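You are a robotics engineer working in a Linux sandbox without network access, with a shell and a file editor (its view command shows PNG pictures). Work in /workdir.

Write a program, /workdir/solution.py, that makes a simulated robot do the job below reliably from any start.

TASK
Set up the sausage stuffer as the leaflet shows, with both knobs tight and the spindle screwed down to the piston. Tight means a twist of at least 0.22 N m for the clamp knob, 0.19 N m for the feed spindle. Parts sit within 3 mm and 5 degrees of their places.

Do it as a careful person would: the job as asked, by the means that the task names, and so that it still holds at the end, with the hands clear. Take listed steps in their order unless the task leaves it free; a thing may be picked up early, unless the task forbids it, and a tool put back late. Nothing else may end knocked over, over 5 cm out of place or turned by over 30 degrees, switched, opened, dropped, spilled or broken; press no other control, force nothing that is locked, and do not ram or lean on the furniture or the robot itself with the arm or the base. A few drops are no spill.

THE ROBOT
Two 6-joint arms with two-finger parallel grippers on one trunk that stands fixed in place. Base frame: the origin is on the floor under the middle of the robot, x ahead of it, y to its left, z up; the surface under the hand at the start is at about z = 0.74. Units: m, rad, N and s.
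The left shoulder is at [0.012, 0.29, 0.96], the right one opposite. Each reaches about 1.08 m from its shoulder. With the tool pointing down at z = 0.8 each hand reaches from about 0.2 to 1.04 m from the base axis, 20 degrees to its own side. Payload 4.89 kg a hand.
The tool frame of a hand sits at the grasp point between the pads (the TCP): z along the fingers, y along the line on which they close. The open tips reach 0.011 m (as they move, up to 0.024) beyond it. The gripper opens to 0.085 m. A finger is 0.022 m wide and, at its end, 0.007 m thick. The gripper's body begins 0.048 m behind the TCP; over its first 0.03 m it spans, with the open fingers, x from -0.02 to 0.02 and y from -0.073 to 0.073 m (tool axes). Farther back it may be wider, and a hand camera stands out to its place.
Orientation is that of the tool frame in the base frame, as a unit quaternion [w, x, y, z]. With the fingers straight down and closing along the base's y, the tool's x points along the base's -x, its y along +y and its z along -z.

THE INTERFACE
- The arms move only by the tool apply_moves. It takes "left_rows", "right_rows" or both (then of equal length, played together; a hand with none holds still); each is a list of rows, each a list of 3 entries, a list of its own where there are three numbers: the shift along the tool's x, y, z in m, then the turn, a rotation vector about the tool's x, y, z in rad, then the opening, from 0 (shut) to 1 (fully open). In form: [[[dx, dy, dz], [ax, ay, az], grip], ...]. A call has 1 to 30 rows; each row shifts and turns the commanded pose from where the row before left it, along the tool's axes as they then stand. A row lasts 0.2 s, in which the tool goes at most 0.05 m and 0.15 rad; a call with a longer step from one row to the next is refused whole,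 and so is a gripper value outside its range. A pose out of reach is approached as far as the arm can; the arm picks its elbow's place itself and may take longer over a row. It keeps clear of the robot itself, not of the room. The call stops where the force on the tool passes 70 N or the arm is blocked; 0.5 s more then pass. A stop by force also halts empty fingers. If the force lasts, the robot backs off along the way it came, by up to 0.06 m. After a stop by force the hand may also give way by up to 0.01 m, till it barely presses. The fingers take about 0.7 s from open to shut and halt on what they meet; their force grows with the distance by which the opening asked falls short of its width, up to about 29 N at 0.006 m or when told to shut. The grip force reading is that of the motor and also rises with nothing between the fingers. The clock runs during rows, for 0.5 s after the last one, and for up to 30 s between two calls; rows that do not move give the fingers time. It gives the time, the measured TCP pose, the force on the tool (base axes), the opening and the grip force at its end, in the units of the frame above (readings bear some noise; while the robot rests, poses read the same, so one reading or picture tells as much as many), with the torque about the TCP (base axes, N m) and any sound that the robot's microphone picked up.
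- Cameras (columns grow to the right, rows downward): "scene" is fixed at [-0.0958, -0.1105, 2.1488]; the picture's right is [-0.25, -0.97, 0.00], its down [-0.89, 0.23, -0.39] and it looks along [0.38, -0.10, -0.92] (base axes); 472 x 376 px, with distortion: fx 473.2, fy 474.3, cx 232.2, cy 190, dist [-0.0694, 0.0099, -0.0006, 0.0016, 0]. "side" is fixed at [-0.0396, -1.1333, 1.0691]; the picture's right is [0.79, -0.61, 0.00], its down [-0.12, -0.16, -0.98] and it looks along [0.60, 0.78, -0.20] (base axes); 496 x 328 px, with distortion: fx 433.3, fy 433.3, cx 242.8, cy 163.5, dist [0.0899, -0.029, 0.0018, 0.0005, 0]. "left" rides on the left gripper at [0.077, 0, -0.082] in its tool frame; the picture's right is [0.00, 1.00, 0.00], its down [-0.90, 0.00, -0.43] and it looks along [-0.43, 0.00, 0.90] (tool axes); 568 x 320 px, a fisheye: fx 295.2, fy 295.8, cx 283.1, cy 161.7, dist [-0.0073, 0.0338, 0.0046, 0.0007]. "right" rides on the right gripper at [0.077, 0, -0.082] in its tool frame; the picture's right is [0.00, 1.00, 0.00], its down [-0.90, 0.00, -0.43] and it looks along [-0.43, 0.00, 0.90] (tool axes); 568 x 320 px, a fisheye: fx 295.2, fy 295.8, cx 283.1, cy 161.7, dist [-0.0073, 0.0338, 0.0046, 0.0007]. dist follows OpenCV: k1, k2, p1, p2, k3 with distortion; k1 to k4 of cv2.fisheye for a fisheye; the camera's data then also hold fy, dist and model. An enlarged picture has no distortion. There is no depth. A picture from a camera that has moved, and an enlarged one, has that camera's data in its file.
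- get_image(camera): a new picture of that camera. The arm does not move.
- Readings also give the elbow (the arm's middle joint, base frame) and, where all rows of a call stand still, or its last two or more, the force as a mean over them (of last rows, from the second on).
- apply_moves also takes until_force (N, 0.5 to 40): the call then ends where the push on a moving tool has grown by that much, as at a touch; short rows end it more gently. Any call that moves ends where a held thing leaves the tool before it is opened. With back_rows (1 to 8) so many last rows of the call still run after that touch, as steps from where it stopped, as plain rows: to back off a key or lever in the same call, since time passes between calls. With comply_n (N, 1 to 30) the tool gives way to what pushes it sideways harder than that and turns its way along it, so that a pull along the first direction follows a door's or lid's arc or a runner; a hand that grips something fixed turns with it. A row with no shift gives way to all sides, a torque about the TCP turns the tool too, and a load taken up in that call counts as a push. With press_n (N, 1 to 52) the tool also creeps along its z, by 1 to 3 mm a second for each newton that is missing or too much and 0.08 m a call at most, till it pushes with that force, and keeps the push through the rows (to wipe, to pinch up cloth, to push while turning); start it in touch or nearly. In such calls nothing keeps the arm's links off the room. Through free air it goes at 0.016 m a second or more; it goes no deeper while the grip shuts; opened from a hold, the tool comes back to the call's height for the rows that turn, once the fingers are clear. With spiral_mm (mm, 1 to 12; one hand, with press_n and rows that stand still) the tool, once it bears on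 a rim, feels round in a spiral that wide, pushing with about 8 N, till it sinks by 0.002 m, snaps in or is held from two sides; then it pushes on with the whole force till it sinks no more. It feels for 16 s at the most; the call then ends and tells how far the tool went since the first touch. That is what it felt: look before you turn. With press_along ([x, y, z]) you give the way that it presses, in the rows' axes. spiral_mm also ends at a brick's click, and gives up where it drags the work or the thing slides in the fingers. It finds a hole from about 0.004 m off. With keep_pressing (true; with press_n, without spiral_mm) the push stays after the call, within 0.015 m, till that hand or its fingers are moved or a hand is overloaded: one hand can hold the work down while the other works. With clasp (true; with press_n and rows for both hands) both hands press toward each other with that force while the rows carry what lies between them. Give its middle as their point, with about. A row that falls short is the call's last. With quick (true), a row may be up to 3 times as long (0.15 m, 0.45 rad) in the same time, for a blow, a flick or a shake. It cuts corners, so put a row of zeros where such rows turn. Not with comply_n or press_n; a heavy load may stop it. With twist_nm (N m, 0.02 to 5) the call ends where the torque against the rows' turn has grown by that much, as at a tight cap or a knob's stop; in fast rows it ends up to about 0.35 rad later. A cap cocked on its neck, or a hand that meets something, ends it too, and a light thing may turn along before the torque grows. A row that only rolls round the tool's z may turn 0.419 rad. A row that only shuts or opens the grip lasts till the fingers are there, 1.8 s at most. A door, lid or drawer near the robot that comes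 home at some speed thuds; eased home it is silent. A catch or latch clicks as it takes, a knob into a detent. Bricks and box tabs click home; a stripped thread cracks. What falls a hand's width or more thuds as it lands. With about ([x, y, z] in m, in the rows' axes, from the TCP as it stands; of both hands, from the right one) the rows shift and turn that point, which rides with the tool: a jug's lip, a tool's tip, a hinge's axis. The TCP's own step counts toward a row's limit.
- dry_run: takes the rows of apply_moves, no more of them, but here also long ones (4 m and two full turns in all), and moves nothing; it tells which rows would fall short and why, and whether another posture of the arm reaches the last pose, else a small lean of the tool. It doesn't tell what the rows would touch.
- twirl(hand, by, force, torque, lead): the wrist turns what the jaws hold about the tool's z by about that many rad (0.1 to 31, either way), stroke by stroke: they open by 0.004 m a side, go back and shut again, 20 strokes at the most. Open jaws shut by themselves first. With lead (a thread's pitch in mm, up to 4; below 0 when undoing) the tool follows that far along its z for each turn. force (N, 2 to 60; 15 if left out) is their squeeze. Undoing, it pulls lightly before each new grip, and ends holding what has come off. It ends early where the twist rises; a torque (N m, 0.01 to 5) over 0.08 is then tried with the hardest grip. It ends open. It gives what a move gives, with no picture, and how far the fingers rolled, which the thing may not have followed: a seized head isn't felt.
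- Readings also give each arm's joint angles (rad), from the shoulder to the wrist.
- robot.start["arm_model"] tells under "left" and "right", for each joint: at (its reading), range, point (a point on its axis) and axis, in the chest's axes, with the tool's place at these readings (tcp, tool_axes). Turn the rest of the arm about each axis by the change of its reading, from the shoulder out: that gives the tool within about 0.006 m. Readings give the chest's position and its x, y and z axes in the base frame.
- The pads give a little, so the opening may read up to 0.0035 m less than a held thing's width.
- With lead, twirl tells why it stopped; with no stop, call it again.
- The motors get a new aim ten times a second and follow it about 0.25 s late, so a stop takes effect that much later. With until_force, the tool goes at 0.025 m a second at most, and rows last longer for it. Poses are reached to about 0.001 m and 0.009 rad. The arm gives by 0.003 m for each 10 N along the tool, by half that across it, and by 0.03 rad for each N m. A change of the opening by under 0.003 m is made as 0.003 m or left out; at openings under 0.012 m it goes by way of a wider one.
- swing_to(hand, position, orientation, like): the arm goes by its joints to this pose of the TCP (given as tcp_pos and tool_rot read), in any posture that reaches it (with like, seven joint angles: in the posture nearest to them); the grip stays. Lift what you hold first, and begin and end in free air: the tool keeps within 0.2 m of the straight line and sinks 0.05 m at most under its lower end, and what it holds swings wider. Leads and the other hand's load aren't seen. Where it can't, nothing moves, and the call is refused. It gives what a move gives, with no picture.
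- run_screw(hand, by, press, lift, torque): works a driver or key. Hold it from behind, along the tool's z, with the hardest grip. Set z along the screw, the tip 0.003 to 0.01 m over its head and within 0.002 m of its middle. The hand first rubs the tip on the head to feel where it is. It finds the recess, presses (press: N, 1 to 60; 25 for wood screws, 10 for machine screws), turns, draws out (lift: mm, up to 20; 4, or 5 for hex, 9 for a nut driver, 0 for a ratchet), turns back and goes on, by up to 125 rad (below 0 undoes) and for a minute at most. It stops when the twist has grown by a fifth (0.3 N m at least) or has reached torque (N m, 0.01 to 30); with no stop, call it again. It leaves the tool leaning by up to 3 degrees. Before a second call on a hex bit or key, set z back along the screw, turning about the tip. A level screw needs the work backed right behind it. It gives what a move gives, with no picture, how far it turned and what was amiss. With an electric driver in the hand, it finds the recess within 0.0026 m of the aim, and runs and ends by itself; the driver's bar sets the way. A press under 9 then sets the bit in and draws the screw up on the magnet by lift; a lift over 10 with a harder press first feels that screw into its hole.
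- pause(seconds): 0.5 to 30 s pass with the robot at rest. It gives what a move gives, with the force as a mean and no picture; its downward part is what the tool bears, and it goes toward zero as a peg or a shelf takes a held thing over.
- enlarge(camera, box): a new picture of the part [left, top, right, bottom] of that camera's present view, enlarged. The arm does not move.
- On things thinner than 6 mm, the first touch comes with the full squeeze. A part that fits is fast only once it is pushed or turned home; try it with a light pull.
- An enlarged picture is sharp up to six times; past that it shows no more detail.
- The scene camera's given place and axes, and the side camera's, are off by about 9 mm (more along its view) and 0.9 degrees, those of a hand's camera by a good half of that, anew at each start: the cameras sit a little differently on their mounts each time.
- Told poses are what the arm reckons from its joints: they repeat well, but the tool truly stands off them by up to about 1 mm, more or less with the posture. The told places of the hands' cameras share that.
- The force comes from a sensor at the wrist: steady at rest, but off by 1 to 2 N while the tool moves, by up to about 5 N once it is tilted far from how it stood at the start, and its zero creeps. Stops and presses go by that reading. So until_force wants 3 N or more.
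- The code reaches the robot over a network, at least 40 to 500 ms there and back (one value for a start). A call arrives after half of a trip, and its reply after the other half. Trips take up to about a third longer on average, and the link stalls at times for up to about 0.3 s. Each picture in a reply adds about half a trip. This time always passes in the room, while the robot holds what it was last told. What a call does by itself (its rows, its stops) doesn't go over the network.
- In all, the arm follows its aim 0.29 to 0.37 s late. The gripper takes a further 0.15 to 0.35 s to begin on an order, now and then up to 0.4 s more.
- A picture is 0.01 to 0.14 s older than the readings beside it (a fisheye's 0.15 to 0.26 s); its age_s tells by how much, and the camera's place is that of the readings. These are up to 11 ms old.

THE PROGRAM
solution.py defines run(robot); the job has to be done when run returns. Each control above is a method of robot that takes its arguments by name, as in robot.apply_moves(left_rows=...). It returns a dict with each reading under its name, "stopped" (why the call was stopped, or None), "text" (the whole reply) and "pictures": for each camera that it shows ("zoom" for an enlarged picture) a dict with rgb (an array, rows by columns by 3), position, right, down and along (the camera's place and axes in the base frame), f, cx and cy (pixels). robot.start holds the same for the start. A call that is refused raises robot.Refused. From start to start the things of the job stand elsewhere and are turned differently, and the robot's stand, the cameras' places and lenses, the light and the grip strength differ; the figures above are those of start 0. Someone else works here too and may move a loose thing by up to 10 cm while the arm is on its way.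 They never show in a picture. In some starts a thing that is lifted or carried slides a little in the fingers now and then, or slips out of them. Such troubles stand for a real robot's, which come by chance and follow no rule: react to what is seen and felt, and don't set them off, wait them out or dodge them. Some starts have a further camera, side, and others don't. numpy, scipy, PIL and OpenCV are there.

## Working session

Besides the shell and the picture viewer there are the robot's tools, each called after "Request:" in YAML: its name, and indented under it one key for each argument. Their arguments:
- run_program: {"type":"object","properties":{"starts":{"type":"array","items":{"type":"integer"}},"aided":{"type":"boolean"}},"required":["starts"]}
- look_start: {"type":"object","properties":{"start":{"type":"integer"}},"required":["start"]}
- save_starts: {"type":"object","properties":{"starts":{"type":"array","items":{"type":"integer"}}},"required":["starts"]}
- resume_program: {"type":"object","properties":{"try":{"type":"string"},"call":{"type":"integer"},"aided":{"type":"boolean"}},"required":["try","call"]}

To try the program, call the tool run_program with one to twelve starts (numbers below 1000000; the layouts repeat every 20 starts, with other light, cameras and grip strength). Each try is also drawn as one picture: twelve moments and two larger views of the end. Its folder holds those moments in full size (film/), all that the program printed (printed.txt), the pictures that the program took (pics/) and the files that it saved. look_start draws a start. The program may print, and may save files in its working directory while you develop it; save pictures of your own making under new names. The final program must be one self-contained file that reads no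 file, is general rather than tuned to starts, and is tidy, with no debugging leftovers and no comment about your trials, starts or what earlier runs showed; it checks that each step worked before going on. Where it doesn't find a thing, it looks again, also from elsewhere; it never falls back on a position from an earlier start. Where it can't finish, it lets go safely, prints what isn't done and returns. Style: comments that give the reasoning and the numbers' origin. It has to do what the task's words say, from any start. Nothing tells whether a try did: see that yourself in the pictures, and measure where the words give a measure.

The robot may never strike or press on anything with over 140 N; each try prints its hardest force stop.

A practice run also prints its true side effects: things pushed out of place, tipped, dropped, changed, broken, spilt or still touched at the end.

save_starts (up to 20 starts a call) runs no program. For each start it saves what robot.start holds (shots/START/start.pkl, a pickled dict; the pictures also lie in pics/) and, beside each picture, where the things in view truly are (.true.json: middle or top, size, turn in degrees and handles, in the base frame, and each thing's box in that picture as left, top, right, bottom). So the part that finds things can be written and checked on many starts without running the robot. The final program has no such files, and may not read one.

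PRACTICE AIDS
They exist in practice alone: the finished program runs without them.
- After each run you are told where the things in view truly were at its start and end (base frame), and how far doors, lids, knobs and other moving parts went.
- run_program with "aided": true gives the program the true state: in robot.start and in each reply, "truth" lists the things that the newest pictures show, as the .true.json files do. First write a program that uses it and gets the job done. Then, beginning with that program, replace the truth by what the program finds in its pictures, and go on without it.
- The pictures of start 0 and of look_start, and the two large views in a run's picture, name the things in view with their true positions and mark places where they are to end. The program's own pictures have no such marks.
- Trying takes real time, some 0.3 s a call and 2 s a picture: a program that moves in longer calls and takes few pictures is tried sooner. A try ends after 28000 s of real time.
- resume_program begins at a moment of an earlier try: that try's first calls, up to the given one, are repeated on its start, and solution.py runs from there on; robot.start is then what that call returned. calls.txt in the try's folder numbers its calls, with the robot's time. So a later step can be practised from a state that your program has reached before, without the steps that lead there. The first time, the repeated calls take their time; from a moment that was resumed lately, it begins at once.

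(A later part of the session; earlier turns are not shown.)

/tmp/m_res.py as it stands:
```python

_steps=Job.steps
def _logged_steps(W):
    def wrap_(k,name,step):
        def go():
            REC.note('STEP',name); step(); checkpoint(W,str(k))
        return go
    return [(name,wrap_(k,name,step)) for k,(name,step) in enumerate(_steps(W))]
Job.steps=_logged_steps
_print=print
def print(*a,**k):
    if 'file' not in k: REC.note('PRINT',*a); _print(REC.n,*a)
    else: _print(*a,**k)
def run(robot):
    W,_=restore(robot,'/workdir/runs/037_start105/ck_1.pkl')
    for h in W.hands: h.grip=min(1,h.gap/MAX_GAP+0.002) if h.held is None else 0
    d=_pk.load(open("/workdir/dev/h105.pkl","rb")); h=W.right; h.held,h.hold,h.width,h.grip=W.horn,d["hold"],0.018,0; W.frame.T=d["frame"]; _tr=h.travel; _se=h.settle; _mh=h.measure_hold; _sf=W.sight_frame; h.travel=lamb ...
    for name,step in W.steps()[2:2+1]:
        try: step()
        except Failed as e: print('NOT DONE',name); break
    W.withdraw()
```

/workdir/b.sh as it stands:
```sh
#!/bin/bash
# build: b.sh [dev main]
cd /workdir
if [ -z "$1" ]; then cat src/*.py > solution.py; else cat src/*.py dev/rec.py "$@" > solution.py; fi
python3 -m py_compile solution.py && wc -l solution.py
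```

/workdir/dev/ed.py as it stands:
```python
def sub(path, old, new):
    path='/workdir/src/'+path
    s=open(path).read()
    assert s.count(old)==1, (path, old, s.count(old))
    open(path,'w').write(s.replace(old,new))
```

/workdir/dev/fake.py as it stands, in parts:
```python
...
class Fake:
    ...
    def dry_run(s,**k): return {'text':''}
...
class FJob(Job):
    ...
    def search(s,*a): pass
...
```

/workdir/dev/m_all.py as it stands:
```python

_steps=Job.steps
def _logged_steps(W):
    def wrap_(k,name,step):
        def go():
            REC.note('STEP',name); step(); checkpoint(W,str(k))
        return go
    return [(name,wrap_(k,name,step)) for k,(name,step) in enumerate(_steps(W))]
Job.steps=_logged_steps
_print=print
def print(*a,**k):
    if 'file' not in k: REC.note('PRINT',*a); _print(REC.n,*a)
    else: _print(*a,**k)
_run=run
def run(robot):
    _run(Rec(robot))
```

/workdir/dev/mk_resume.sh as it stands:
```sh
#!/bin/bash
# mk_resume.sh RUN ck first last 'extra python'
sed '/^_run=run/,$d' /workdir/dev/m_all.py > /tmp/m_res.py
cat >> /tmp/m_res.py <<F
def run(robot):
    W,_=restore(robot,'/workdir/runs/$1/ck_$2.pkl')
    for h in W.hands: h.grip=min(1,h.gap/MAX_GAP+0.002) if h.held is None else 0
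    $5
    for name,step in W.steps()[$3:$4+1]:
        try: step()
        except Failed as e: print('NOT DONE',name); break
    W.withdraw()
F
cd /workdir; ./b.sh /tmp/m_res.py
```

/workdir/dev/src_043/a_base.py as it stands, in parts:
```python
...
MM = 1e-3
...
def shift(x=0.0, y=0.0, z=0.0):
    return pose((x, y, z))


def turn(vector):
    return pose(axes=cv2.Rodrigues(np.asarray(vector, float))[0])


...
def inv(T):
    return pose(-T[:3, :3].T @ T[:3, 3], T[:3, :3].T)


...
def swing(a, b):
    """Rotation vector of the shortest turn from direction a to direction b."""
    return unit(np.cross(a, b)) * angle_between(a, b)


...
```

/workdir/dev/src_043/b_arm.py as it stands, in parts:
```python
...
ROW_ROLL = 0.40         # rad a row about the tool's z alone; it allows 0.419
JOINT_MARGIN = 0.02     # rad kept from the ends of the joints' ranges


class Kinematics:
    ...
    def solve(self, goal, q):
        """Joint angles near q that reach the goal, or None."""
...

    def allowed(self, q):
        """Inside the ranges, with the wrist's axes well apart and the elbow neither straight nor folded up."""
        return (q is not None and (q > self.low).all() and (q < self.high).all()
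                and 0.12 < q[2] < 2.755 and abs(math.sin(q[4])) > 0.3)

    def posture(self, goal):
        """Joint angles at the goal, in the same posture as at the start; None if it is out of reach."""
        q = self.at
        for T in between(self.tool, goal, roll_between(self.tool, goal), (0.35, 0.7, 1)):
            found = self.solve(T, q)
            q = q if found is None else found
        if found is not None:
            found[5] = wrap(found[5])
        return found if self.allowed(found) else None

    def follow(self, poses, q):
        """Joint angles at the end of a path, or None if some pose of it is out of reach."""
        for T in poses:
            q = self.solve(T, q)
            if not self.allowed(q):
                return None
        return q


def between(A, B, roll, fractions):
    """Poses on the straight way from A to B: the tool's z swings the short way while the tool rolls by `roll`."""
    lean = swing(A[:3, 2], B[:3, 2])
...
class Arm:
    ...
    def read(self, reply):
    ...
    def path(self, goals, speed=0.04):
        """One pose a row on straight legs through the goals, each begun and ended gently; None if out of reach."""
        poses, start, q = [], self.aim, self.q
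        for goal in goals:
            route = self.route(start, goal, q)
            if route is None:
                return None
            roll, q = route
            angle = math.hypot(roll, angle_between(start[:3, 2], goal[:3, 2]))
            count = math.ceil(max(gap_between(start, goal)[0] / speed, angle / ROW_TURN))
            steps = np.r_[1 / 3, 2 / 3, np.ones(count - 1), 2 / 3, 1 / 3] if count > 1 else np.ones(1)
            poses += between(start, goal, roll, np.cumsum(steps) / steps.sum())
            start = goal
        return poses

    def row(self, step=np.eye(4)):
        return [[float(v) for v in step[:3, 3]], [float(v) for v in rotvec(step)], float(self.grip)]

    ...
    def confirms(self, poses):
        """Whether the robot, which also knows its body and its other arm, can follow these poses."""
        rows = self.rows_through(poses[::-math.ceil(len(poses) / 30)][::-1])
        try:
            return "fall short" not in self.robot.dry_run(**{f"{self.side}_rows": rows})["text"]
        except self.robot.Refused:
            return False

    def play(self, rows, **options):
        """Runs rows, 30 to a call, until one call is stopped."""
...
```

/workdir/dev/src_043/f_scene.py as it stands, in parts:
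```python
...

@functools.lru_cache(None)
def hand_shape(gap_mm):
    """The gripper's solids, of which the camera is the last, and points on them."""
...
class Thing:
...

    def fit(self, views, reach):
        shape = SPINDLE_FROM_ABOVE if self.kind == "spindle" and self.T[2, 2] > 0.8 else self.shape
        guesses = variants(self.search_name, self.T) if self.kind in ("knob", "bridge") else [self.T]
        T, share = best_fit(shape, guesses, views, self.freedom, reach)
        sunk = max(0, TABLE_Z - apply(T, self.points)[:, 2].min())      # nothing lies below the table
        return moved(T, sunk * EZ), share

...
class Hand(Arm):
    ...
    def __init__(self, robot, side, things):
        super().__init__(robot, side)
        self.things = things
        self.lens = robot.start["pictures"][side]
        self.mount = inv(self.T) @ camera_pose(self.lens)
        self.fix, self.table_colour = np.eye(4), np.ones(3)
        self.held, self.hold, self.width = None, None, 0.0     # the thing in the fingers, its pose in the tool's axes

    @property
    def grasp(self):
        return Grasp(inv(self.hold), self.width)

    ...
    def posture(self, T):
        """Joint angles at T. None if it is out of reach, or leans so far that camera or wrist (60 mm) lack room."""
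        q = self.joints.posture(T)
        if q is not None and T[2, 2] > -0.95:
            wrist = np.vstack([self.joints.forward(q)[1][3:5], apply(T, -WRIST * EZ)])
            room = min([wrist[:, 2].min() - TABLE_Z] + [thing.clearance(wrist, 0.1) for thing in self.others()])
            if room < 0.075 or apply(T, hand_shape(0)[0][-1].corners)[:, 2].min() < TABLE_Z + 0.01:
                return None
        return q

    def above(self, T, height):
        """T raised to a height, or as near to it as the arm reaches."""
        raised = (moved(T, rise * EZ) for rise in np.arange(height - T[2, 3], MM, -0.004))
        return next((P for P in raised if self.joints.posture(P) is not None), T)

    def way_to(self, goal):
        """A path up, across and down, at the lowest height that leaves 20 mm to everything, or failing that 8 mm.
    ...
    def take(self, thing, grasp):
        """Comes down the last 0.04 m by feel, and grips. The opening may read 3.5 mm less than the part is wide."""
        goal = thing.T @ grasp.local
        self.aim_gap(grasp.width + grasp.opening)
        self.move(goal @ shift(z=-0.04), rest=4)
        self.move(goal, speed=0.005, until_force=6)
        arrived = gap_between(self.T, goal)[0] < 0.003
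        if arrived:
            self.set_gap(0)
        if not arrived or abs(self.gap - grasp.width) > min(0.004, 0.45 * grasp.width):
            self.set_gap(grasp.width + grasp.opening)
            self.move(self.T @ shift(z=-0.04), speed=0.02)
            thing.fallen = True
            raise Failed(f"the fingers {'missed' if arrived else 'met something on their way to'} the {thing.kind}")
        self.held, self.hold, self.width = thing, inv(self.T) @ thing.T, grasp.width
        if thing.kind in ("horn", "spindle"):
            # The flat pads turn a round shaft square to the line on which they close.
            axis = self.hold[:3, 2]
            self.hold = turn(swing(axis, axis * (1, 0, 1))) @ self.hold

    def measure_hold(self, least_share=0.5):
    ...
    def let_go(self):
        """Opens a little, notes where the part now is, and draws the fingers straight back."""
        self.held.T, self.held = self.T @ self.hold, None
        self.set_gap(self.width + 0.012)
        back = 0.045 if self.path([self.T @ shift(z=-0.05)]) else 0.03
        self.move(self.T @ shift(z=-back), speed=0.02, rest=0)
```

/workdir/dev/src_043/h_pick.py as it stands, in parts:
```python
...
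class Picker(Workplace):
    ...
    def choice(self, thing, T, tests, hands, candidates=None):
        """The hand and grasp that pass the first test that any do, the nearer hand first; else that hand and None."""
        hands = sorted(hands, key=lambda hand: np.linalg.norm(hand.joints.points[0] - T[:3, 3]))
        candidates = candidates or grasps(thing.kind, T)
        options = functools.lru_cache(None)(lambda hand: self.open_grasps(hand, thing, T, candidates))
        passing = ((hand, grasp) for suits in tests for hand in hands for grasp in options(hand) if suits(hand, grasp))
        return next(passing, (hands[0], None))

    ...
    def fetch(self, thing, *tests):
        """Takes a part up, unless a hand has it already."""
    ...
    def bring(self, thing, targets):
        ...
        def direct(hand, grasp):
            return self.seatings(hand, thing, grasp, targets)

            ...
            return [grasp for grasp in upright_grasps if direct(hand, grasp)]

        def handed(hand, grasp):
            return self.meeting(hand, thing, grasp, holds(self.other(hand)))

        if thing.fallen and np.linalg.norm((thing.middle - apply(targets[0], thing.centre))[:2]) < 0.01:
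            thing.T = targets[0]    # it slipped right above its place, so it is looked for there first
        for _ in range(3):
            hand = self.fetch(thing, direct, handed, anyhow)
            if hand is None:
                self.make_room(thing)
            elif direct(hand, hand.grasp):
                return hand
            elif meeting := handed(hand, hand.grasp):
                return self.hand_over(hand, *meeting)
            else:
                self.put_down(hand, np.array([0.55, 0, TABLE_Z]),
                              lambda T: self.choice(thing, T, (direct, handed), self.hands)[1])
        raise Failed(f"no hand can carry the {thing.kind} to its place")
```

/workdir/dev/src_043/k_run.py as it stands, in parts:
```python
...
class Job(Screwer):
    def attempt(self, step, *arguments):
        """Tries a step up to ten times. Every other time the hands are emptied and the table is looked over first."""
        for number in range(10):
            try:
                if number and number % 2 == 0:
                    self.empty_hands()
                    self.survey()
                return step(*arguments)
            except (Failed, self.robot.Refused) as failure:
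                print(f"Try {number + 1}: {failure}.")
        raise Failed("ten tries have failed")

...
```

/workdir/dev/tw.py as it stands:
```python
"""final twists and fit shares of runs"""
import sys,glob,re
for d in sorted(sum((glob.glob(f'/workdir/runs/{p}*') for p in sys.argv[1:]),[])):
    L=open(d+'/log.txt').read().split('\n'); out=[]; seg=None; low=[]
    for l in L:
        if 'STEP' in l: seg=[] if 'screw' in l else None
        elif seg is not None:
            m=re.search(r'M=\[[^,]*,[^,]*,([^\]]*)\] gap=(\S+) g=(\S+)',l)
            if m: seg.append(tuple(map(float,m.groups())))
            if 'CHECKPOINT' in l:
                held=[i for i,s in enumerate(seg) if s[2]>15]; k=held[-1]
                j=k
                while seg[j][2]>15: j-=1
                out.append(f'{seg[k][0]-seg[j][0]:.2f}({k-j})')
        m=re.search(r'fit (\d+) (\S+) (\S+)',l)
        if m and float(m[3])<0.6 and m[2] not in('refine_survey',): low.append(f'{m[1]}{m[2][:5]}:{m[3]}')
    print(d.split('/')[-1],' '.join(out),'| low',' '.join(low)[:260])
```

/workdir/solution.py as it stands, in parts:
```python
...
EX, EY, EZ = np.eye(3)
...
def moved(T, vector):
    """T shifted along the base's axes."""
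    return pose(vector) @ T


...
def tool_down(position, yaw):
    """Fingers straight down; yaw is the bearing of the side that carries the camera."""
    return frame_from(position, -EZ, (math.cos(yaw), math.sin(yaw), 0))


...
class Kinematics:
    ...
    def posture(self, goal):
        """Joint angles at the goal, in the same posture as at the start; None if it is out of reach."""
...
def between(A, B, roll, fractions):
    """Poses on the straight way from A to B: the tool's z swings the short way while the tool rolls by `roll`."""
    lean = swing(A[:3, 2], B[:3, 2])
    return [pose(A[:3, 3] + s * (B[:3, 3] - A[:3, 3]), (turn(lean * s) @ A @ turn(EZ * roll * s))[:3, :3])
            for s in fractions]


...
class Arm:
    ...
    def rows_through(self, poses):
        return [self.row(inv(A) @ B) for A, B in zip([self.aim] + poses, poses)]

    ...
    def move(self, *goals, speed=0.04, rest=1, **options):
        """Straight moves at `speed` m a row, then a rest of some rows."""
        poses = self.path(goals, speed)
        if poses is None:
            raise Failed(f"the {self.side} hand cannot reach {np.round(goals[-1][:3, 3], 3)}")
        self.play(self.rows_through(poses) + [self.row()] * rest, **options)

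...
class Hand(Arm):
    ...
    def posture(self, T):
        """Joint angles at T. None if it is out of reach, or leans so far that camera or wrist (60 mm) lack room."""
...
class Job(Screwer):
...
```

```bash
cd /workdir && for d in runs/037_* runs/042_*; do python - "$d" <<'F'
import sys,re
d=sys.argv[1]
L=open(d+'/log.txt').read().split('\n')
a=[i for i,l in enumerate(L) if 'STEP fitting the horn' in l][0]; b=[i for i,l in enumerate(L) if 'STEP fitting the barrel' in l][0]
ls=[l for l in L[a:b] if 'until_force=6' in l]
l=ls[-1]
print(d,l.split()[2],re.search(r'p=\S+',l).group(),re.search(r'q6=\S+',l).group())
F
done; cat dev/fake.py | head -80
```

```text
runs/037_start100 right_rows=23 p=[0.4896,-0.1413,0.7916] q6=-1.253
runs/037_start104 right_rows=23 p=[0.6761,0.0605,0.7921] q6=-2.391
runs/037_start105 right_rows=23 p=[0.6942,-0.1411,0.784] q6=1.854
runs/037_start106 right_rows=23 p=[0.5724,-0.0757,0.7902] q6=1.852
runs/037_start107 right_rows=23 p=[0.7568,-0.0655,0.791] q6=1.848
runs/037_start108 right_rows=23 p=[0.7258,0.0946,0.7916] q6=-1.133
runs/037_start109 right_rows=23 p=[0.5037,-0.0802,0.7919] q6=-2.974
runs/037_start111 right_rows=23 p=[0.5562,0.1057,0.7916] q6=-0.984
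runs/037_start113 right_rows=23 p=[0.7585,0.1199,0.7915] q6=-1.073
runs/037_start114 right_rows=23 p=[0.7242,-0.1329,0.7914] q6=1.344
runs/037_start115 right_rows=23 p=[0.791,0.0401,0.7907] q6=0.094
runs/037_start116 right_rows=23 p=[0.7261,-0.0813,0.7902] q6=1.143
runs/042_start101 right_rows=23 p=[0.6337,0.2011,0.7904] q6=-0.674
runs/042_start102 right_rows=24 p=[0.5956,0.0214,0.7914] q6=2.21
runs/042_start103 right_rows=24 p=[0.5103,0.0656,0.7914] q6=-2.487
runs/042_start110 left_rows=24 p=[0.3222,0.072,0.7911] q6=-2.585
runs/042_start112 right_rows=24 p=[0.5981,0.1418,0.7913] q6=-2.485
runs/042_start117 right_rows=24 p=[0.6541,0.1174,0.7903] q6=-0.965
runs/042_start118 left_rows=24 p=[0.5816,0.132,0.7913] q6=1.787
runs/042_start119 right_rows=24 p=[0.434,0.1165,0.7908] q6=-1.075
runs/042_start124 right_rows=23 p=[0.6736,0.0637,0.7915] q6=-2.381
runs/042_start127 right_rows=24 p=[0.7591,-0.0692,0.7918] q6=1.88
runs/042_start129 right_rows=24 p=[0.5038,-0.0801,0.7912] q6=-2.976
runs/042_start133 right_rows=24 p=[0.7574,0.1205,0.7917] q6=-1.086
"""Kinematic stand-in: tests planning only (no pictures, no contact)."""
exec(open('/workdir/dev/tools.py').read())
import time,traceback
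class Fake:
    class Refused(Exception): pass
    def __init__(s,start):
        s.start=start; s.state=dict(start); s.arms={k:Arm(s,k) for k in('left','right')}; s.width={}; s.n=0; s.W=None; s.least=1
    def dry_run(s,**k): return {'text':''}
    def apply_moves(s,left_rows=None,right_rows=None,**o):
        side='left' if left_rows else 'right'; a=s.arms[side]; s.n+=1
        for d,r,g in left_rows or right_rows:
            assert np.linalg.norm(d)<=0.0501 and (np.linalg.norm(r)<=0.1501 or np.linalg.norm(r[:2])<1e-3),(d,r)
            a.T=a.T@pose(d)@turn(r); q=a.joints.solve(a.T,a.q); assert q is not None and (q>a.joints.low-.021).all() and (q<a.joints.high+.021).all(),'unreachable row'; a.q=q
        full=np.zeros(7); full[a.joints.used]=a.q
        s.state.update({f'{side}_tcp_pos':a.T[:3,3].tolist(),f'{side}_tool_rot':np.roll(Rotation.from_matrix(a.T[:3,:3]).as_quat(),1),
            f'{side}_joint angles':full,f'{side}_finger_gap':g*MAX_GAP if g>0 else s.width[side],'stopped':'touch' if o.get('until_force')==4 else None})
        return s.state
_take=Hand.take
def take(h,thing,g): h.robot.width[h.side]=g.width; h.robot.log.append(f'{h.side[0]}:{thing.kind}'); _take(h,thing,g)
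Hand.take=take
Hand.measure_hold=lambda h,least_share=0.5:1.0
_lg=Hand.let_go
def let_go(h):
    t=h.held; _lg(h)
    if not any(o.held is t for o in h.robot.W.hands):
        low=apply(t.T,t.points)[:,2].min()
        if low<TABLE_Z: t.T=moved(t.T,EZ*(TABLE_Z-low)); h.robot.log.append('down')
Hand.let_go=let_go
class FJob(Job):
    def check(s,hand,thing,reach,earlier=()): return [1]
    def search(s,*a): pass
    def survey(s): pass
    def sight_frame(s,h): pass
    def place(s,thing,seat):
        targets=[s.frame.T@T for T in seat.poses]; hand=s.bring(thing,targets)
        t=s.seatings(hand,thing,hand.grasp,targets)
        if not t: raise Failed('no seating')
        g=t[0]@inv(hand.hold); hand.travel([moved(g,EZ*(seat.entry+0.012))]); hand.move(g)
        if thing.kind in THREADS:
            hand.play(s.screw_rows(hand,ROLL_LIMIT-hand.roll,ROW_TURN))
            hand.move(moved(hand.T,EZ*(TABLE_Z+THREADS[thing.kind].home-(hand.T@hand.hold)[2,3])))
        hand.let_go(); s.fitted.append(thing)
def layout(k):
    f=sorted(glob.glob(f'/workdir/runs/*_start{k}/ck_0.pkl'))
    f=[x for x in f if '/024' in x or '/02'>x[13:16] or True][-1]
    st=pickle.load(open(f,'rb')); R=Fake(st['start']); W=FJob(R); R.W=W; R.log=[]
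    W.table=Solid(pickle.load(open('/workdir/dev/tables.pkl','rb')).get(k,st['table']))
    for t,T in zip(W.things,st['T']): t.T=T
    for t in W.parts:
        t.T=moved(t.T,EZ*(TABLE_Z-apply(t.T,t.points)[:,2].min()))
        while W.board.clearance(apply(t.T,t.points),0.01)<0: t.T=moved(t.T,EZ*0.0005)
    for h in W.hands: h.move(tool_down((*h.position[:2],SURVEY_HEIGHT),math.pi))
    return W
def shove(W,t,rng,fall):
    for _ in range(300):
        T=upright(np.r_[t.middle[:2]+rng.uniform(-.08,.08,2),TABLE_Z],rng.uniform(-np.pi,np.pi) if fall else 0)
        if t.kind=='knob' and fall: v=variants('fallen knob',T); T=v[rng.choice([1,4+rng.integers(12),16+rng.integers(12),28+rng.integers(3)])]
        elif t.kind=='bridge' and fall: T=variants('fallen bridge',T)[rng.choice([2,3,4])]
        else:
            R=pose(axes=t.T[:3,:3]); R=T@R; T=moved(R,np.r_[T[:2,3]-apply(R,t.centre)[:2],TABLE_Z-apply(R,t.points)[:,2].min()])
        p=apply(T,t.points)
        if all(o.clearance(p,0.01)>(0.001 if fall else 0.008) for o in W.things if o is not t) and W.table.distance(p.mean(0)[None])[0]<0.01:
            t.T=T; t.fallen=fall; return
def job(k,seed=None,fall=False,verbose=False):
    W=layout(k); rng=np.random.default_rng(seed); t0=time.time(); out=[]
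    steps=[(W.horn,SEATS['horn']),(W.barrel,SEATS['barrel']),(W.piston,SEATS['piston']),(W.bridge,SEATS['bridge']),*zip(W.knobs,KNOB_SEATS),(W.spindle,SEATS['spindle'])]
    W.set_up_frame(); out+=W.robot.log
    for t,seat in steps:
        if seed is not None: shove(W,t,rng,fall)
        n=len(W.robot.log); T0=t.T; t1=time.time()
        try: W.place(t,seat); ok=True
        except Failed as e:
            ok=False; out.append(f'FAIL[{t.kind} at {np.round(apply(T0,t.centre),3)} tilt {angle_between(T0[:3,2],EZ)/DEG:.0f} fr {np.round(apply(inv(W.frame.T)@T0,t.centre)[:2],3)}: {e}]')
            if verbose: traceback.print_exc(); return W
            for h in W.hands: h.held=None; h.aim_gap(MAX_GAP); h.play([h.row()])
            t.T=W.frame.T@seat.poses[0]; W.fitted.append(t)
        l=W.robot.log[n:]
        if len(l)>(2 if t is W.spindle else 1) or time.time()-t1>15: out.append(','.join(l)+(f'<{angle_between(T0[:3,2],EZ)/DEG:.0f}>' if t.kind in('knob','bridge') else '')+f'({time.time()-t1:.0f}s)')
    for h in W.hands: W.park(h)
    print(k,seed,f'{time.time()-t0:.0f}s',' '.join(out),flush=True)
```

```bash
cd /workdir && cat > /tmp/m_dbg.py <<'F'
class Wrap:
    def __init__(s,r):
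        s.r=r; s.Refused=r.Refused
        s.start=dict(r.start); s.start['pictures']={c:r.get_image(camera=c)['pictures'][c] for c in('left','right')}
    def __getattr__(s,n): return getattr(s.r,n)
def run(robot):
    import re
    robot=Wrap(robot)
    W=Job(robot)
    W.left.move(tool_down((0.42,0.28,1.2),math.pi))
    def test(hand,x,y,z):
        G=tool_down((x,y,z),math.pi)
        poses=between(hand.T,moved(G,(1.15-z)*EZ),0,[0.3,0.6,1])+[moved(G,0.1*EZ),G]
        t=robot.dry_run(**{f"{hand.side}_rows":hand.rows_through(poses)})['text']
        own=hand.joints.posture(G) is not None
        if 'fall short' not in t: return '.' if own else 'o'
        c='A' if 'other arm' in t else 'S'
        if c=='S': seen.add(re.sub(r'[-0-9.]+','#',t)[:160])
        return c if own else c.lower()
    seen=set()
    for hand in W.hands:
        print(hand.side,'y from -0.6 to 0.6 step 0.05')
        for x in (0.24,0.28,0.32,0.36,0.40,0.45,0.5):
            print(x,''.join(test(hand,x,y,0.755) for y in np.arange(-0.6,0.61,0.05)))
    for s in seen: print(s)
F
cat src/*.py /tmp/m_dbg.py > solution.py
```

```text
(no output)
```

Request:
resume_program:
  try: "043_start150"
  call: 380

```text
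start 150: the program ran to its end; ended at 644 s after 353 calls; force stops 0; side effects: none; picture: runs/047_start150/film.png
truly, at the start (base frame, m): stuffer frame middle [0.432, 0.066, 0.834], turned -93.0 degrees; stuffing horn middle [0.624, 0.096, 0.753], turned 77.0 degrees; filled barrel middle [0.591, 0.292, 0.79], turned -107.0 degrees; piston middle [0.506, 0.487, 0.756], turned 174.0 degrees; bridge middle [0.425, 0.237, 0.747], turned -9.0 degrees; clamp knob middle [0.553, -0.233, 0.75], turned -122.0 degrees; clamp knob middle [0.348, -0.263, 0.75], turned 52.0 degrees; feed spindle middle [0.641, -0.033, 0.752], turned 80.0 degrees; leaflet middle [0.867, -0.219, 0.873], turned -99.0 degrees; drying board middle [0.5, -0.12, 0.759], turned -90.0 degrees
truly, at the end (base frame, m): stuffer frame middle [0.432, 0.066, 0.834], turned -93.0 degrees; stuffing horn middle [0.312, 0.073, 0.774], turned -93.0 degrees; filled barrel middle [0.438, 0.066, 0.842], turned -160.0 degrees; piston middle [0.438, 0.066, 0.88], turned 100.0 degrees; bridge middle [0.438, 0.066, 0.909], turned -93.0 degrees; clamp knob middle [0.434, -0.004, 0.926], turned -61.0 degrees; clamp knob middle [0.303, -0.291, 0.75], turned 54.0 degrees; feed spindle middle [0.641, -0.033, 0.752], turned 80.0 degrees
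sSS..................
right y from -0.6 to 0.6 step 0.05
0.24 sssssssso........AAAAAaaa
0.28 osssssso.........AAAAAaaa
0.32 ..sssso..........AAAAAaaa
0.36 .................AAAAAaaa
0.4 ................AAAAAaaaa
0.45 ................AAAAAaaaa
0.5 .................AAAaaaaa
left hand would fall short: row # (row #: the arm would meet the robot's body; short by # m and # rad; another posture of the arm reaches the last pose)
left hand would fall short: row # (row #: the arm would meet the robot's body; short by # m and # rad; no clear posture reaches the last pose from here; it does
right hand would fall short: row #, #, # (row #: the arm would meet the robot's body; short by # m and # rad; no clear posture reaches the last pose from here; 
left hand would fall short: row #, #, # (row #: joint # at its end (# is at the shoulder); short by # m and # rad; no clear posture reaches the last pose from h
right hand would fall short: row # (row #: the arm would meet the robot's body; short by # m and # rad; no clear posture reaches the last pose from here; it doe
right hand would fall short: row #, # (row #: the arm would meet the robot's body; short by # m and # rad; another posture of the arm reaches the last pose)
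left hand would fall short: row #, #, # (row #: joint # at its end (# is at the shoulder); short by # m and # rad; another posture of the arm reaches the last p
left hand would fall short: row #, #, # (row #: the arm would meet the robot's body; short by # m and # rad; no clear posture reaches the last pose from here; i
left hand would fall short: row #, # (row #: joint # at its end (# is at the shoulder); short by # m and # rad; another posture of the arm reaches the last pose
left hand would fall short: row # (row #: joint # at its end (# is at the shoulder); short by # m and # rad; another posture of the arm reaches the last pose)
right hand would fall short: row #, # (row #: the arm would meet the robot's body; short by # m and # rad; no clear posture reaches the last pose from here; it 
left hand would fall short: row #, # (row #: the arm would meet the robot's body; short by # m and # rad; no clear posture reaches the last pose from here; it d
left hand would fall short: row #, # (row #: the arm would meet the robot's body; short by # m and # rad; another posture of the arm reaches the last pose)
right hand would fall short: row # (row #: the arm would meet the robot's body; short by # m and # rad; another posture of the arm reaches the last pose)
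```

```bash
cd /workdir && head -17 runs/047_start150/printed.txt | cut -c1-100; grep -n "43_start149" -r /dev/null; cat dev/ff.sh; cat dev/ed.py; cat dev/tools.py | head -30
```

```text
left y from -0.6 to 0.6 step 0.05
0.24 sssAAAAA........ossssssss
0.28 sssSSAAA.........osssssso
0.32 sssSSSA...........ossss..
0.36 sssSSS...................
0.4 ssssSS...................
0.45 ssssSSS..................
0.5 sssssSS..................
right y from -0.6 to 0.6 step 0.05
0.24 sssssssso........AAAAAaaa
0.28 osssssso.........AAAAAaaa
0.32 ..sssso..........AAAAAaaa
0.36 .................AAAAAaaa
0.4 ................AAAAAaaaa
0.45 ................AAAAAaaaa
0.5 .................AAAaaaaa
left hand would fall short: row # (row #: the arm would meet the robot's body; short by # m and # ra
#!/bin/bash
# ff.sh mode seed starts... (split over two processes)
export OMP_NUM_THREADS=1 OPENBLAS_NUM_THREADS=1
m=$1; s=$2; shift 2; a=(); b=(); i=0
for k in "$@"; do if (( i++ % 2 )); then a+=($k); else b+=($k); fi; done
python3 /workdir/dev/fake.py $m $s ${a[@]} > /tmp/f1.txt 2>&1 &
python3 /workdir/dev/fake.py $m $s ${b[@]} > /tmp/f2.txt 2>&1; wait
cat /tmp/f1.txt /tmp/f2.txt | sort -n | cut -c1-420
def sub(path, old, new):
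    path='/workdir/src/'+path
    s=open(path).read()
    assert s.count(old)==1, (path, old, s.count(old))
    open(path,'w').write(s.replace(old,new))
import sys,glob,pickle,json,os
_src=''.join(open(f).read() for f in sorted(glob.glob('/workdir/src/*.py')))
open('/tmp/lib.py','w').write(_src)
exec(compile(_src,'/tmp/lib.py','exec'))
from PIL import Image, ImageDraw
from scipy.optimize import least_squares
np.set_printoptions(precision=3,suppress=True,linewidth=170)
def overlay(view,items,reach=0.001,zoom=1,label=''):
    im=np.clip(view.rgb*([115,135,150] if view.rgb.max()<20 else 1),0,255).astype(np.uint8).copy()
    if zoom!=1: im=cv2.resize(im,None,fx=zoom,fy=zoom,interpolation=cv2.INTER_CUBIC)
    for shape,T in items:
        p,n,o,off,st=view.edges(shape,T,reach)
        if len(p)==0: continue
        for q,a,s in zip(view.project(apply(T,p)),off,st):
            c=(0,255,0) if s>8 and abs(a)<1.5 else (255,0,255)
            cv2.circle(im,tuple(int(round(((x+0.5)*zoom-0.5)*8)) for x in q),8,c,-1,cv2.LINE_AA,3)
    cv2.putText(im,str(label),(3,18),0,0.6,(255,255,0),2)
    return im
def sheet(ims,out='/tmp/a.png',cols=3,s=None):
    ims=[Image.fromarray(i) for i in ims]
    if s: ims=[i.resize((s,int(s*i.height/i.width)),Image.LANCZOS) for i in ims]
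    w=max(i.width for i in ims);h=max(i.height for i in ims)
    W=Image.new('RGB',(w*min(cols,len(ims)),h*((len(ims)+cols-1)//cols)))
    for k,i in enumerate(ims): W.paste(i,((k%cols)*w,(k//cols)*h))
    W.save(out)
def ortho(view,T,x,y,res):
    xs=np.arange(x[0],x[1],res); ys=np.arange(y[1],y[0],-res)
    X,Y=np.meshgrid(xs,ys); P=apply(T,np.stack([X,Y,X*0],-1).reshape(-1,3)*MM)
    im=np.clip(view.colours(view.project(P).reshape(len(ys),len(xs),2)),0,255).astype(np.uint8)
    return im
```

```bash
cd /workdir && cat > /tmp/e1.py <<'F'
exec(open('/workdir/dev/ed.py').read())
sub('b_arm.py','''JOINT_MARGIN = 0.02     # rad kept from the ends of the joints' ranges
''','''JOINT_MARGIN = 0.04     # rad that plans keep from the ends of the joints' ranges, and that corrections may use up
''')
sub('b_arm.py','''    def allowed(self, q):
        """Inside the ranges, with the wrist's axes well apart and the elbow neither straight nor folded up."""
        return (q is not None and (q > self.low).all() and (q < self.high).all()
                and 0.12 < q[2] < 2.755 and abs(math.sin(q[4])) > 0.3)

    def posture(self, goal):
''','''    def slack(self, q):
        """Above 0 inside the margins, with the wrist's axes well apart and the elbow neither straight nor folded up."""
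        if q is None:
            return -math.inf
        return min(*(q - self.low), *(self.high - q), q[2] - 0.12, 2.755 - q[2], abs(math.sin(q[4])) - 0.3)

    def posture(self, goal, least_slack=0.0):
''')
sub('b_arm.py','''        return found if self.allowed(found) else None
''','''        return found if self.slack(found) > least_slack else None
''')
sub('b_arm.py','''        """Joint angles at the end of a path, or None if some pose of it is out of reach."""
        for T in poses:
            q = self.solve(T, q)
            if not self.allowed(q):
                return None
''','''        """Joint angles at the end of a path, or None if some pose of it is out of reach.

        It may always be about as near to a limit as it begins; otherwise an arm that is there could never leave.
        """
        least_slack = min(-JOINT_MARGIN, self.slack(q) - 0.01)
        for T in poses:
            q = self.solve(T, q)
            if self.slack(q) < least_slack:
                return None
''')
sub('f_scene.py','''        raised = (moved(T, rise * EZ) for rise in np.arange(height - T[2, 3], MM, -0.004))
        return next((P for P in raised if self.joints.posture(P) is not None), T)
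''','''        raised = (moved(T, rise * EZ) for rise in np.arange(height - T[2, 3], MM, -0.004))
        least_slack = min(0, self.joints.slack(self.q) - 0.01)
        return next((P for P in raised if self.joints.posture(P, least_slack) is not None), T)
''')
sub('f_scene.py','''        self.move(self.T @ shift(z=-back), speed=0.02, rest=0)''','''        self.play([self.row(shift(z=-back / 4))] * 4)''')
sub('f_scene.py','''        self.held, self.hold, self.width = None, None, 0.0     # the thing in the fingers, its pose in the tool's axes
''','''        self.held, self.hold, self.width = None, None, 0.0     # the thing in the fingers, its pose in the tool's axes
        self.dead_ends = []     # places that it has failed to get to, as where the robot's other arm is in the way
''')
sub('f_scene.py','''        """Joint angles at T. None if it is out of reach, or leans so far that camera or wrist (60 mm) lack room."""
        q = self.joints.posture(T)
''','''        """Joint angles at T, or None.

        None if it is out of reach, lies below a dead end, or leans so far that camera or wrist (60 mm) lack room.
        """
        if any(np.linalg.norm(T[:2, 3] - end[:2]) < 0.04 and T[2, 3] < end[2] - 0.01 for end in self.dead_ends):
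            return None
        q = self.joints.posture(T)
''')
sub('f_scene.py','''        for goal in goals:
            poses = self.posture(goal) is not None and self.way_to(goal)
            if poses:
                self.play(self.rows_through(poses) + [self.row()] * 2)
                return goal
        raise''','''        missed = []
        for goal in goals:
            poses = self.posture(goal) is not None and self.way_to(goal)
            if poses:
                self.play(self.rows_through(poses) + [self.row()] * 2)
                return goal
            missed += [goal[:3, 3]] if poses is None else []
        self.dead_ends += missed
        raise''')
sub('f_scene.py','''            self.move(self.T @ shift(z=-0.04), speed=0.02)
            thing.fallen = True
''','''            self.move(self.T @ shift(z=-0.04), speed=0.02)
            thing.fallen = True
            if not self.confirms([goal]):
                self.dead_ends.append(self.position)
''')
sub('f_scene.py','''        self.held, self.hold, self.width = thing, inv(self.T) @ thing.T, grasp.width
        if thing.kind in ("horn", "spindle"):
            # The flat pads turn a round shaft square to the line on which they close.
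            axis = self.hold[:3, 2]
            self.hold = turn(swing(axis, axis * (1, 0, 1))) @ self.hold
''','''        self.held, self.hold, self.width = thing, thing.gripped(inv(self.T) @ thing.T), grasp.width
''')
sub('f_scene.py','''    def fit(self, views, reach):
        shape = SPINDLE''','''    def gripped(self, hold):
        """Its pose in the tool's axes once the pads have shut; they turn a round shaft square to their closing line."""
        axis = hold[:3, 2]
        return turn(swing(axis, axis * (1, 0, 1))) @ hold if self.kind in ("horn", "spindle") else hold

    def fit(self, views, reach):
        shape = SPINDLE''')
sub('h_pick.py','''        @functools.lru_cache(None)
        def holds(hand):''','''        def promising(hand, grasp):
            return direct(hand, grasp._replace(local=inv(thing.gripped(inv(grasp.local)))))

        @functools.lru_cache(None)
        def holds(hand):''')
sub('h_pick.py','''self.fetch(thing, direct, handed, anyhow)''','''self.fetch(thing, promising, handed, anyhow)''')
sub('h_pick.py','''self.choice(thing, T, (direct, handed), self.hands)''','''self.choice(thing, T, (promising, handed), self.hands)''')
sub('k_run.py','''        """Tries a step up to ten times. Every other time the hands are emptied and the table is looked over first."""
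        for number in range(10):
            try:
''','''        """Tries a step up to ten times. Every other time the hands are emptied and the table is looked over first.

        Dead ends make the next tries take another hand or grasp. They are forgotten halfway, since they may pass.
        """
        for number in range(10):
            if number % 5 == 0:
                self.left.dead_ends, self.right.dead_ends = [], []
            try:
''')
F
python /tmp/e1.py && grep -n "allowed" src/*.py; sed -i 's/joints.low-.021/joints.low-.041/; s/joints.high+.021/joints.high+.041/' dev/fake.py; sed -n 80,100p dev/fake.py; awk 'length>120' src/*.py; ./b.sh dev/m_all.py
```

```text
src/d_fit.py:145:    `freedom` is the spread allowed along and about the shape's own axes. With `camera_freedom`, the views' common
    print(k,seed,f'{time.time()-t0:.0f}s',' '.join(out),flush=True)
if __name__=='__main__':
    mode=sys.argv[1]
    for k in map(int,sys.argv[3:]):
        try: job(k,None if mode=='n' else int(sys.argv[2])*100+k,mode=='f')
        except Exception as e: print(k,'CRASH',repr(e),traceback.format_exc().splitlines()[-5:])
2078 solution.py
```

Request:
run_program:
  starts: [149,150]

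```text
start 149: the program ran to its end; ended at 1023 s after 500 calls; force stops 0; side effects: none; picture: runs/048_start149/film.png
truly, at the start (base frame, m): stuffer frame middle [0.611, -0.055, 0.834], turned -76.0 degrees; stuffing horn middle [0.701, -0.216, 0.755], turned 85.0 degrees; filled barrel middle [0.803, 0.044, 0.79], turned -43.0 degrees; piston middle [0.7, 0.354, 0.756], turned 118.0 degrees; bridge middle [0.601, 0.217, 0.747], turned 89.0 degrees; clamp knob middle [0.731, -0.383, 0.75], turned -40.0 degrees; clamp knob middle [0.673, -0.491, 0.75], turned 92.0 degrees; feed spindle middle [0.855, -0.118, 0.752], turned -124.0 degrees; leaflet middle [0.897, -0.483, 0.873], turned -93.0 degrees; drying board middle [0.58, -0.268, 0.759], turned -94.0 degrees
truly, at the end (base frame, m): stuffer frame middle [0.611, -0.055, 0.834], turned -77.0 degrees; stuffing horn middle [0.494, -0.083, 0.774], turned -77.0 degrees; filled barrel middle [0.616, -0.054, 0.842], turned -65.0 degrees; piston middle [0.616, -0.054, 0.88], turned 81.0 degrees; bridge middle [0.617, -0.055, 0.909], turned 103.0 degrees; clamp knob middle [0.633, -0.122, 0.926], turned 128.0 degrees; clamp knob middle [0.6, 0.014, 0.926], turned -90.0 degrees; feed spindle middle [0.617, -0.055, 0.951], turned -28.0 degrees
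86 Try 1: the barrel was moved.
99 Try 2: the barrel slipped out of the left hand.
383 Try 1: the spindle slipped out of the right hand.

start 150: the program ran to its end; ended at 948 s after 456 calls; force stops 0; side effects: none; picture: runs/048_start150/film.png
truly, at the start (base frame, m): stuffer frame middle [0.432, 0.066, 0.834], turned -93.0 degrees; stuffing horn middle [0.624, 0.096, 0.753], turned 77.0 degrees; filled barrel middle [0.591, 0.292, 0.79], turned -107.0 degrees; piston middle [0.506, 0.487, 0.756], turned 174.0 degrees; bridge middle [0.425, 0.237, 0.747], turned -9.0 degrees; clamp knob middle [0.553, -0.233, 0.75], turned -122.0 degrees; clamp knob middle [0.348, -0.263, 0.75], turned 52.0 degrees; feed spindle middle [0.641, -0.033, 0.752], turned 80.0 degrees; leaflet middle [0.867, -0.219, 0.873], turned -99.0 degrees; drying board middle [0.5, -0.12, 0.759], turned -90.0 degrees
truly, at the end (base frame, m): stuffer frame middle [0.432, 0.066, 0.834], turned -93.0 degrees; stuffing horn middle [0.312, 0.073, 0.774], turned -93.0 degrees; filled barrel middle [0.437, 0.066, 0.842], turned -160.0 degrees; piston middle [0.438, 0.066, 0.88], turned 81.0 degrees; bridge middle [0.437, 0.066, 0.909], turned -93.0 degrees; clamp knob middle [0.434, -0.004, 0.926], turned 45.0 degrees; clamp knob middle [0.441, 0.136, 0.926], turned -110.0 degrees; feed spindle middle [0.437, 0.066, 0.951], turned -24.0 degrees
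111 Try 1: the piston was moved.
150 Try 1: the bridge slipped out of the left hand.
```

```bash
cd /workdir && cat dev/lc.sh; grep -n "STEP\|CHECKPOINT\|PRINT" runs/048_start149/log.txt | cut -c1-100; W=170 dev/lc.sh 048_start149 40 72; python dev/tw.py 048
```

```text
#!/bin/bash
# lc.sh run from_call to_call : compact log by call number
d=$(ls -d /workdir/runs/$1* | tail -1)
awk -v a=$2 -v b=$3 '{n=($1=="#")?last:$1; last=n} n>=a&&n<=b' $d/log.txt | sed -e 's/STOP stopped in row \([0-9]*\) ([a-z]* hand): the force on the tool changed.*/TOUCH \1/' -e 's/_rows//' -e 's/ t=[0-9.]*//' -e 's/ g=[0-9.]*//' | cut -c1-${W:-150}
1:   # STEP finding the parts
37:   # CHECKPOINT 0 43
38:   # STEP setting up the frame
40:   # CHECKPOINT 1 44
41:   # STEP fitting the horn
73:   # CHECKPOINT 2 74
74:   # STEP fitting the barrel
82:   # PRINT Try 1: the barrel was moved.
95:   # PRINT Try 2: the barrel slipped out of the left hand.
131:   # CHECKPOINT 3 143
132:   # STEP fitting the piston
158:   # CHECKPOINT 4 167
159:   # STEP fitting the bridge
187:   # CHECKPOINT 5 193
188:   # STEP screwing the first knob tight
269:   # CHECKPOINT 6 274
270:   # STEP screwing the second knob tight
371:   # CHECKPOINT 7 370
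372:   # STEP screwing the spindle tight
385:   # PRINT Try 1: the spindle slipped out of the right hand.
487:   # CHECKPOINT 8 492
488:   # STEP checking the result
495:   # CHECKPOINT 9 498
41 mv right=8 p=[0.5582,-0.1411,1.0502] F=[0.05,-0.12,0.29] M=[-0.01,0.06,-0.01] gap=0.0853 q6=-2.32  
   # fit 42 calibrate 0.95 d [4.7, -0.01, 8.33, 0.6, -0.58, 0.27]
   # fit 42 calibrate 0.92 d [-4.0, 0.02, 0.0, -0.07, -0.13, 0.01]
   # fit 42 calibrate 0.92 d [0.0, -0.0, -0.0, -0.07, -0.13, -0.0]
   # fit 42 refine_survey 0.89 d [-0.18, 5.09, -6.62, 0.06, 0.04, 0.01]
   # fit 42 refine_survey 0.95 d [-0.63, 0.42, -0.25, -0.01, 0.03, 0.0]
   # fit 42 refine_survey 0.89 d [-1.09, -5.25, -3.09, 0.01, 0.01, -0.71]
   # fit 42 refine_survey 0.96 d [6.1, -3.25, -2.16, -0.01, -0.0, 0.0]
   # fit 42 refine_survey 0.96 d [3.15, 1.01, -4.02, 1.04, 0.74, 1.8]
   # fit 42 refine_survey 0.96 d [1.6, -0.74, 5.93, 0.28, -0.4, 1.23]
   # fit 42 refine_survey 0.85 d [-0.24, 7.4, -0.48, -0.0, -0.0, -2.98]
   # fit 42 refine_survey 0.89 d [-5.27, 9.9, -0.47, -0.0, -0.0, 0.81]
43 pause seconds=0.5 p=[0.5582,-0.141,1.0501] F=[0.28,0.03,0.25] M=[-0.02,0.05,0.0] gap=0.0853 q6=-2.32  
   # CHECKPOINT 0 43
   # STEP setting up the frame
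44 pause seconds=0.5 p=[0.5582,-0.141,1.0501] F=[0.25,0.08,0.22] M=[0.01,0.04,0.0] gap=0.0853 q6=-2.32  
   # CHECKPOINT 1 44
   # STEP fitting the horn
46 mv right=22 p=[0.6997,-0.2164,0.9156] F=[-0.42,-0.08,0.37] M=[0.01,-0.08,0.0] gap=0.0853 q6=-0.201  
   # fit 47 check 1.0 d [0.84, 0.82, 0.87, 0.21, 0.12, 0.38]
49 mv right=17 p=[0.7008,-0.2168,0.9157] F=[-0.03,-0.29,0.11] M=[0.04,0.02,-0.01] gap=0.0853 q6=1.372  
   # fit 50 check 1.0 d [0.19, 0.2, -0.09, 0.51, -0.08, 0.4]
   # fit 50 check 1.0 d [0.11, -1.18, 0.17, -0.35, 0.08, -0.35]
52 mv right=19 p=[0.701,-0.1984,0.82] F=[-0.15,-1.25,0.52] M=[0.22,-0.03,0.0] gap=0.0853 q6=0.34  
   # fit 53 check 1.0 d [0.08, -0.63, 0.31, -0.07, -0.08, 0.34]
   # fit 53 check 1.0 d [0.16, -0.24, -0.13, 0.06, 0.06, -0.2]
54 mv right=5 p=[0.6981,-0.1998,0.8094] F=[0.13,-1.13,0.76] M=[0.21,0.0,-0.01] gap=0.0384 q6=0.339  
55 mv right=12 until_force=6 p=[0.6915,-0.2098,0.7719] F=[-0.1,-0.7,1.2] M=[0.16,-0.03,0.01] gap=0.038 q6=0.33  
56 mv right=3 p=[0.6916,-0.2098,0.7721] F=[-0.07,-1.23,1.12] M=[0.19,-0.01,-0.01] gap=0.0192 q6=0.33  
57 mv right=9 p=[0.6916,-0.2097,0.8222] F=[-0.1,-0.97,-0.46] M=[0.16,0.04,-0.02] gap=0.0192 q6=0.33  
   # fit 58 measure_hold 0.89 d [-0.07, 0.14, 0.82, -2.04, -0.24, -0.09]
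   # fit 58 measure_hold 0.88 d [-0.03, 0.44, 0.01, 1.53, 0.03, -0.0]
60 mv right=30 p=[0.5391,-0.1064,0.98] F=[0.5,-0.4,0.2] M=[0.07,0.07,-0.01] gap=0.0192 q6=-2.377  
61 mv right=15 p=[0.5043,-0.0823,0.8408] F=[0.03,-0.21,0.49] M=[0.05,0.0,0.02] gap=0.0192 q6=-2.972  
   # fit 62 measure_hold 0.57 d [0.33, -0.06, -0.91, -0.39, 0.54, 0.05]
   # fit 62 measure_hold 0.63 d [-0.26, -1.02, 0.36, -3.49, 0.16, -0.13]
   # fit 63 sight_frame 0.99 d [-0.8, 0.19, -0.24, -0.1, 0.02, -0.04]
64 mv right=7 p=[0.5043,-0.082,0.83] F=[0.11,-0.07,0.55] M=[0.02,0.04,0.0] gap=0.0192 q6=-2.998  
65 mv right=12 p=[0.5054,-0.0825,0.8298] F=[-0.17,-0.13,0.39] M=[0.02,-0.03,0.0] gap=0.0192 q6=-3.004  
66 mv right=12 p=[0.5049,-0.0824,0.8301] F=[0.25,-0.1,0.1] M=[0.0,0.02,-0.01] gap=0.0192 q6=-3.004  
67 mv right=14 until_force=4 p=[0.5048,-0.0814,0.8232] F=[-0.1,-0.3,0.2] M=[0.06,0.0,0.01] gap=0.0192 q6=-3.002  
68 mv right=24 until_force=6 p=[0.5049,-0.0816,0.7923] F=[0.9,-0.6,1.7] M=[0.1,-0.03,-0.02] gap=0.0192 q6=-2.998 TOUCH 21
   # fit 69 measure_hold 0.67 d [-0.76, -0.01, 0.69, -0.07, 0.54, 0.01]
   # fit 69 measure_hold 0.66 d [0.21, -0.12, -0.31, -0.39, 0.15, -0.01]
70 mv right=3 p=[0.5038,-0.0814,0.7924] F=[0.21,-0.25,0.68] M=[0.02,0.02,-0.01] gap=0.0304 q6=-2.998  
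71 mv right=4 p=[0.5052,-0.0842,0.8368] F=[-0.5,-0.4,-0.2] M=[0.05,-0.05,-0.01] gap=0.0304 q6=-3.004  
   # fit 72 sight_frame 0.99 d [0.16, -0.36, 0.12, -0.02, -0.05, 0.06]
   # fit 73 check 0.91 d [0.0, -0.42, 0.5, 2.28, 0.06, -0.54]
048_start149 0.52(10) 0.40(8) 0.27(9) | low 62measu:0.57 83check:0.0 118check:0.51 217measu:0.49 217measu:0.48 315measu:0.51 315measu:0.48 386check:0.23 405measu:0.51 477sight:0.5 491check:0.52 494inspe:0.4 496inspe:0.59
048_start150 0.48(12) 0.34(9) 0.27(7) | low 108check:0.04 135measu:0.59 200measu:0.43 200measu:0.41 273measu:0.57 273measu:0.54 277measu:0.57 279measu:0.57 279measu:0.57 287measu:0.54 287measu:0.52 289measu:0.56 289measu:0.56 294measu:0.39 294measu:0.38 366measu:0.36 435sight:0.49 447check:0.53 450inspe
```

```bash
cd /workdir && grep -n "CHECKPOINT" runs/048_start150/log.txt | tr '\n' ' '; dev/mk_resume.sh 048_start149 1 3 3 'h=W.right; W.horn.T=min((W.frame.T@T for T in SEATS["horn"].poses),key=lambda T:gap_between(T,h.T)[1]); h.held,h.hold,h.width=W.horn,inv(h.T)@W.horn.T,0.018; h.let_go(); W.confirm(h,W.horn,SEATS["horn"].poses[0]); W.fitted.append(W.horn)'
```

```text
37:   # CHECKPOINT 0 43 40:   # CHECKPOINT 1 44 72:   # CHECKPOINT 2 74 103:   # CHECKPOINT 3 102 141:   # CHECKPOINT 4 140 183:   # CHECKPOINT 5 179 264:   # CHECKPOINT 6 259 361:   # CHECKPOINT 7 350 456:   # CHECKPOINT 8 448 464:   # CHECKPOINT 9 454 2083 solution.py
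```

Request:
resume_program:
  try: "043_start149"
  call: 68

```text
start 149: the program ran to its end; ended at 209 s after 37 calls; force stops 0; side effects: none; picture: runs/049_start149/film.png
truly, at the start (base frame, m): stuffer frame middle [0.611, -0.055, 0.834], turned -76.0 degrees; stuffing horn middle [0.701, -0.216, 0.755], turned 85.0 degrees; filled barrel middle [0.803, 0.044, 0.79], turned -43.0 degrees; piston middle [0.7, 0.354, 0.756], turned 118.0 degrees; bridge middle [0.601, 0.217, 0.747], turned 89.0 degrees; clamp knob middle [0.731, -0.383, 0.75], turned -40.0 degrees; clamp knob middle [0.673, -0.491, 0.75], turned 92.0 degrees; feed spindle middle [0.855, -0.118, 0.752], turned -124.0 degrees; leaflet middle [0.897, -0.483, 0.873], turned -93.0 degrees; drying board middle [0.58, -0.268, 0.759], turned -94.0 degrees
truly, at the end (base frame, m): stuffer frame middle [0.611, -0.055, 0.834], turned -76.0 degrees; stuffing horn middle [0.494, -0.083, 0.774], turned -76.0 degrees; filled barrel middle [0.616, -0.055, 0.842], turned -60.0 degrees; piston middle [0.7, 0.354, 0.756], turned 118.0 degrees; bridge middle [0.601, 0.217, 0.747], turned 89.0 degrees; clamp knob middle [0.731, -0.383, 0.75], turned -40.0 degrees; clamp knob middle [0.673, -0.491, 0.75], turned 92.0 degrees; feed spindle middle [0.855, -0.118, 0.752], turned -124.0 degrees
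```

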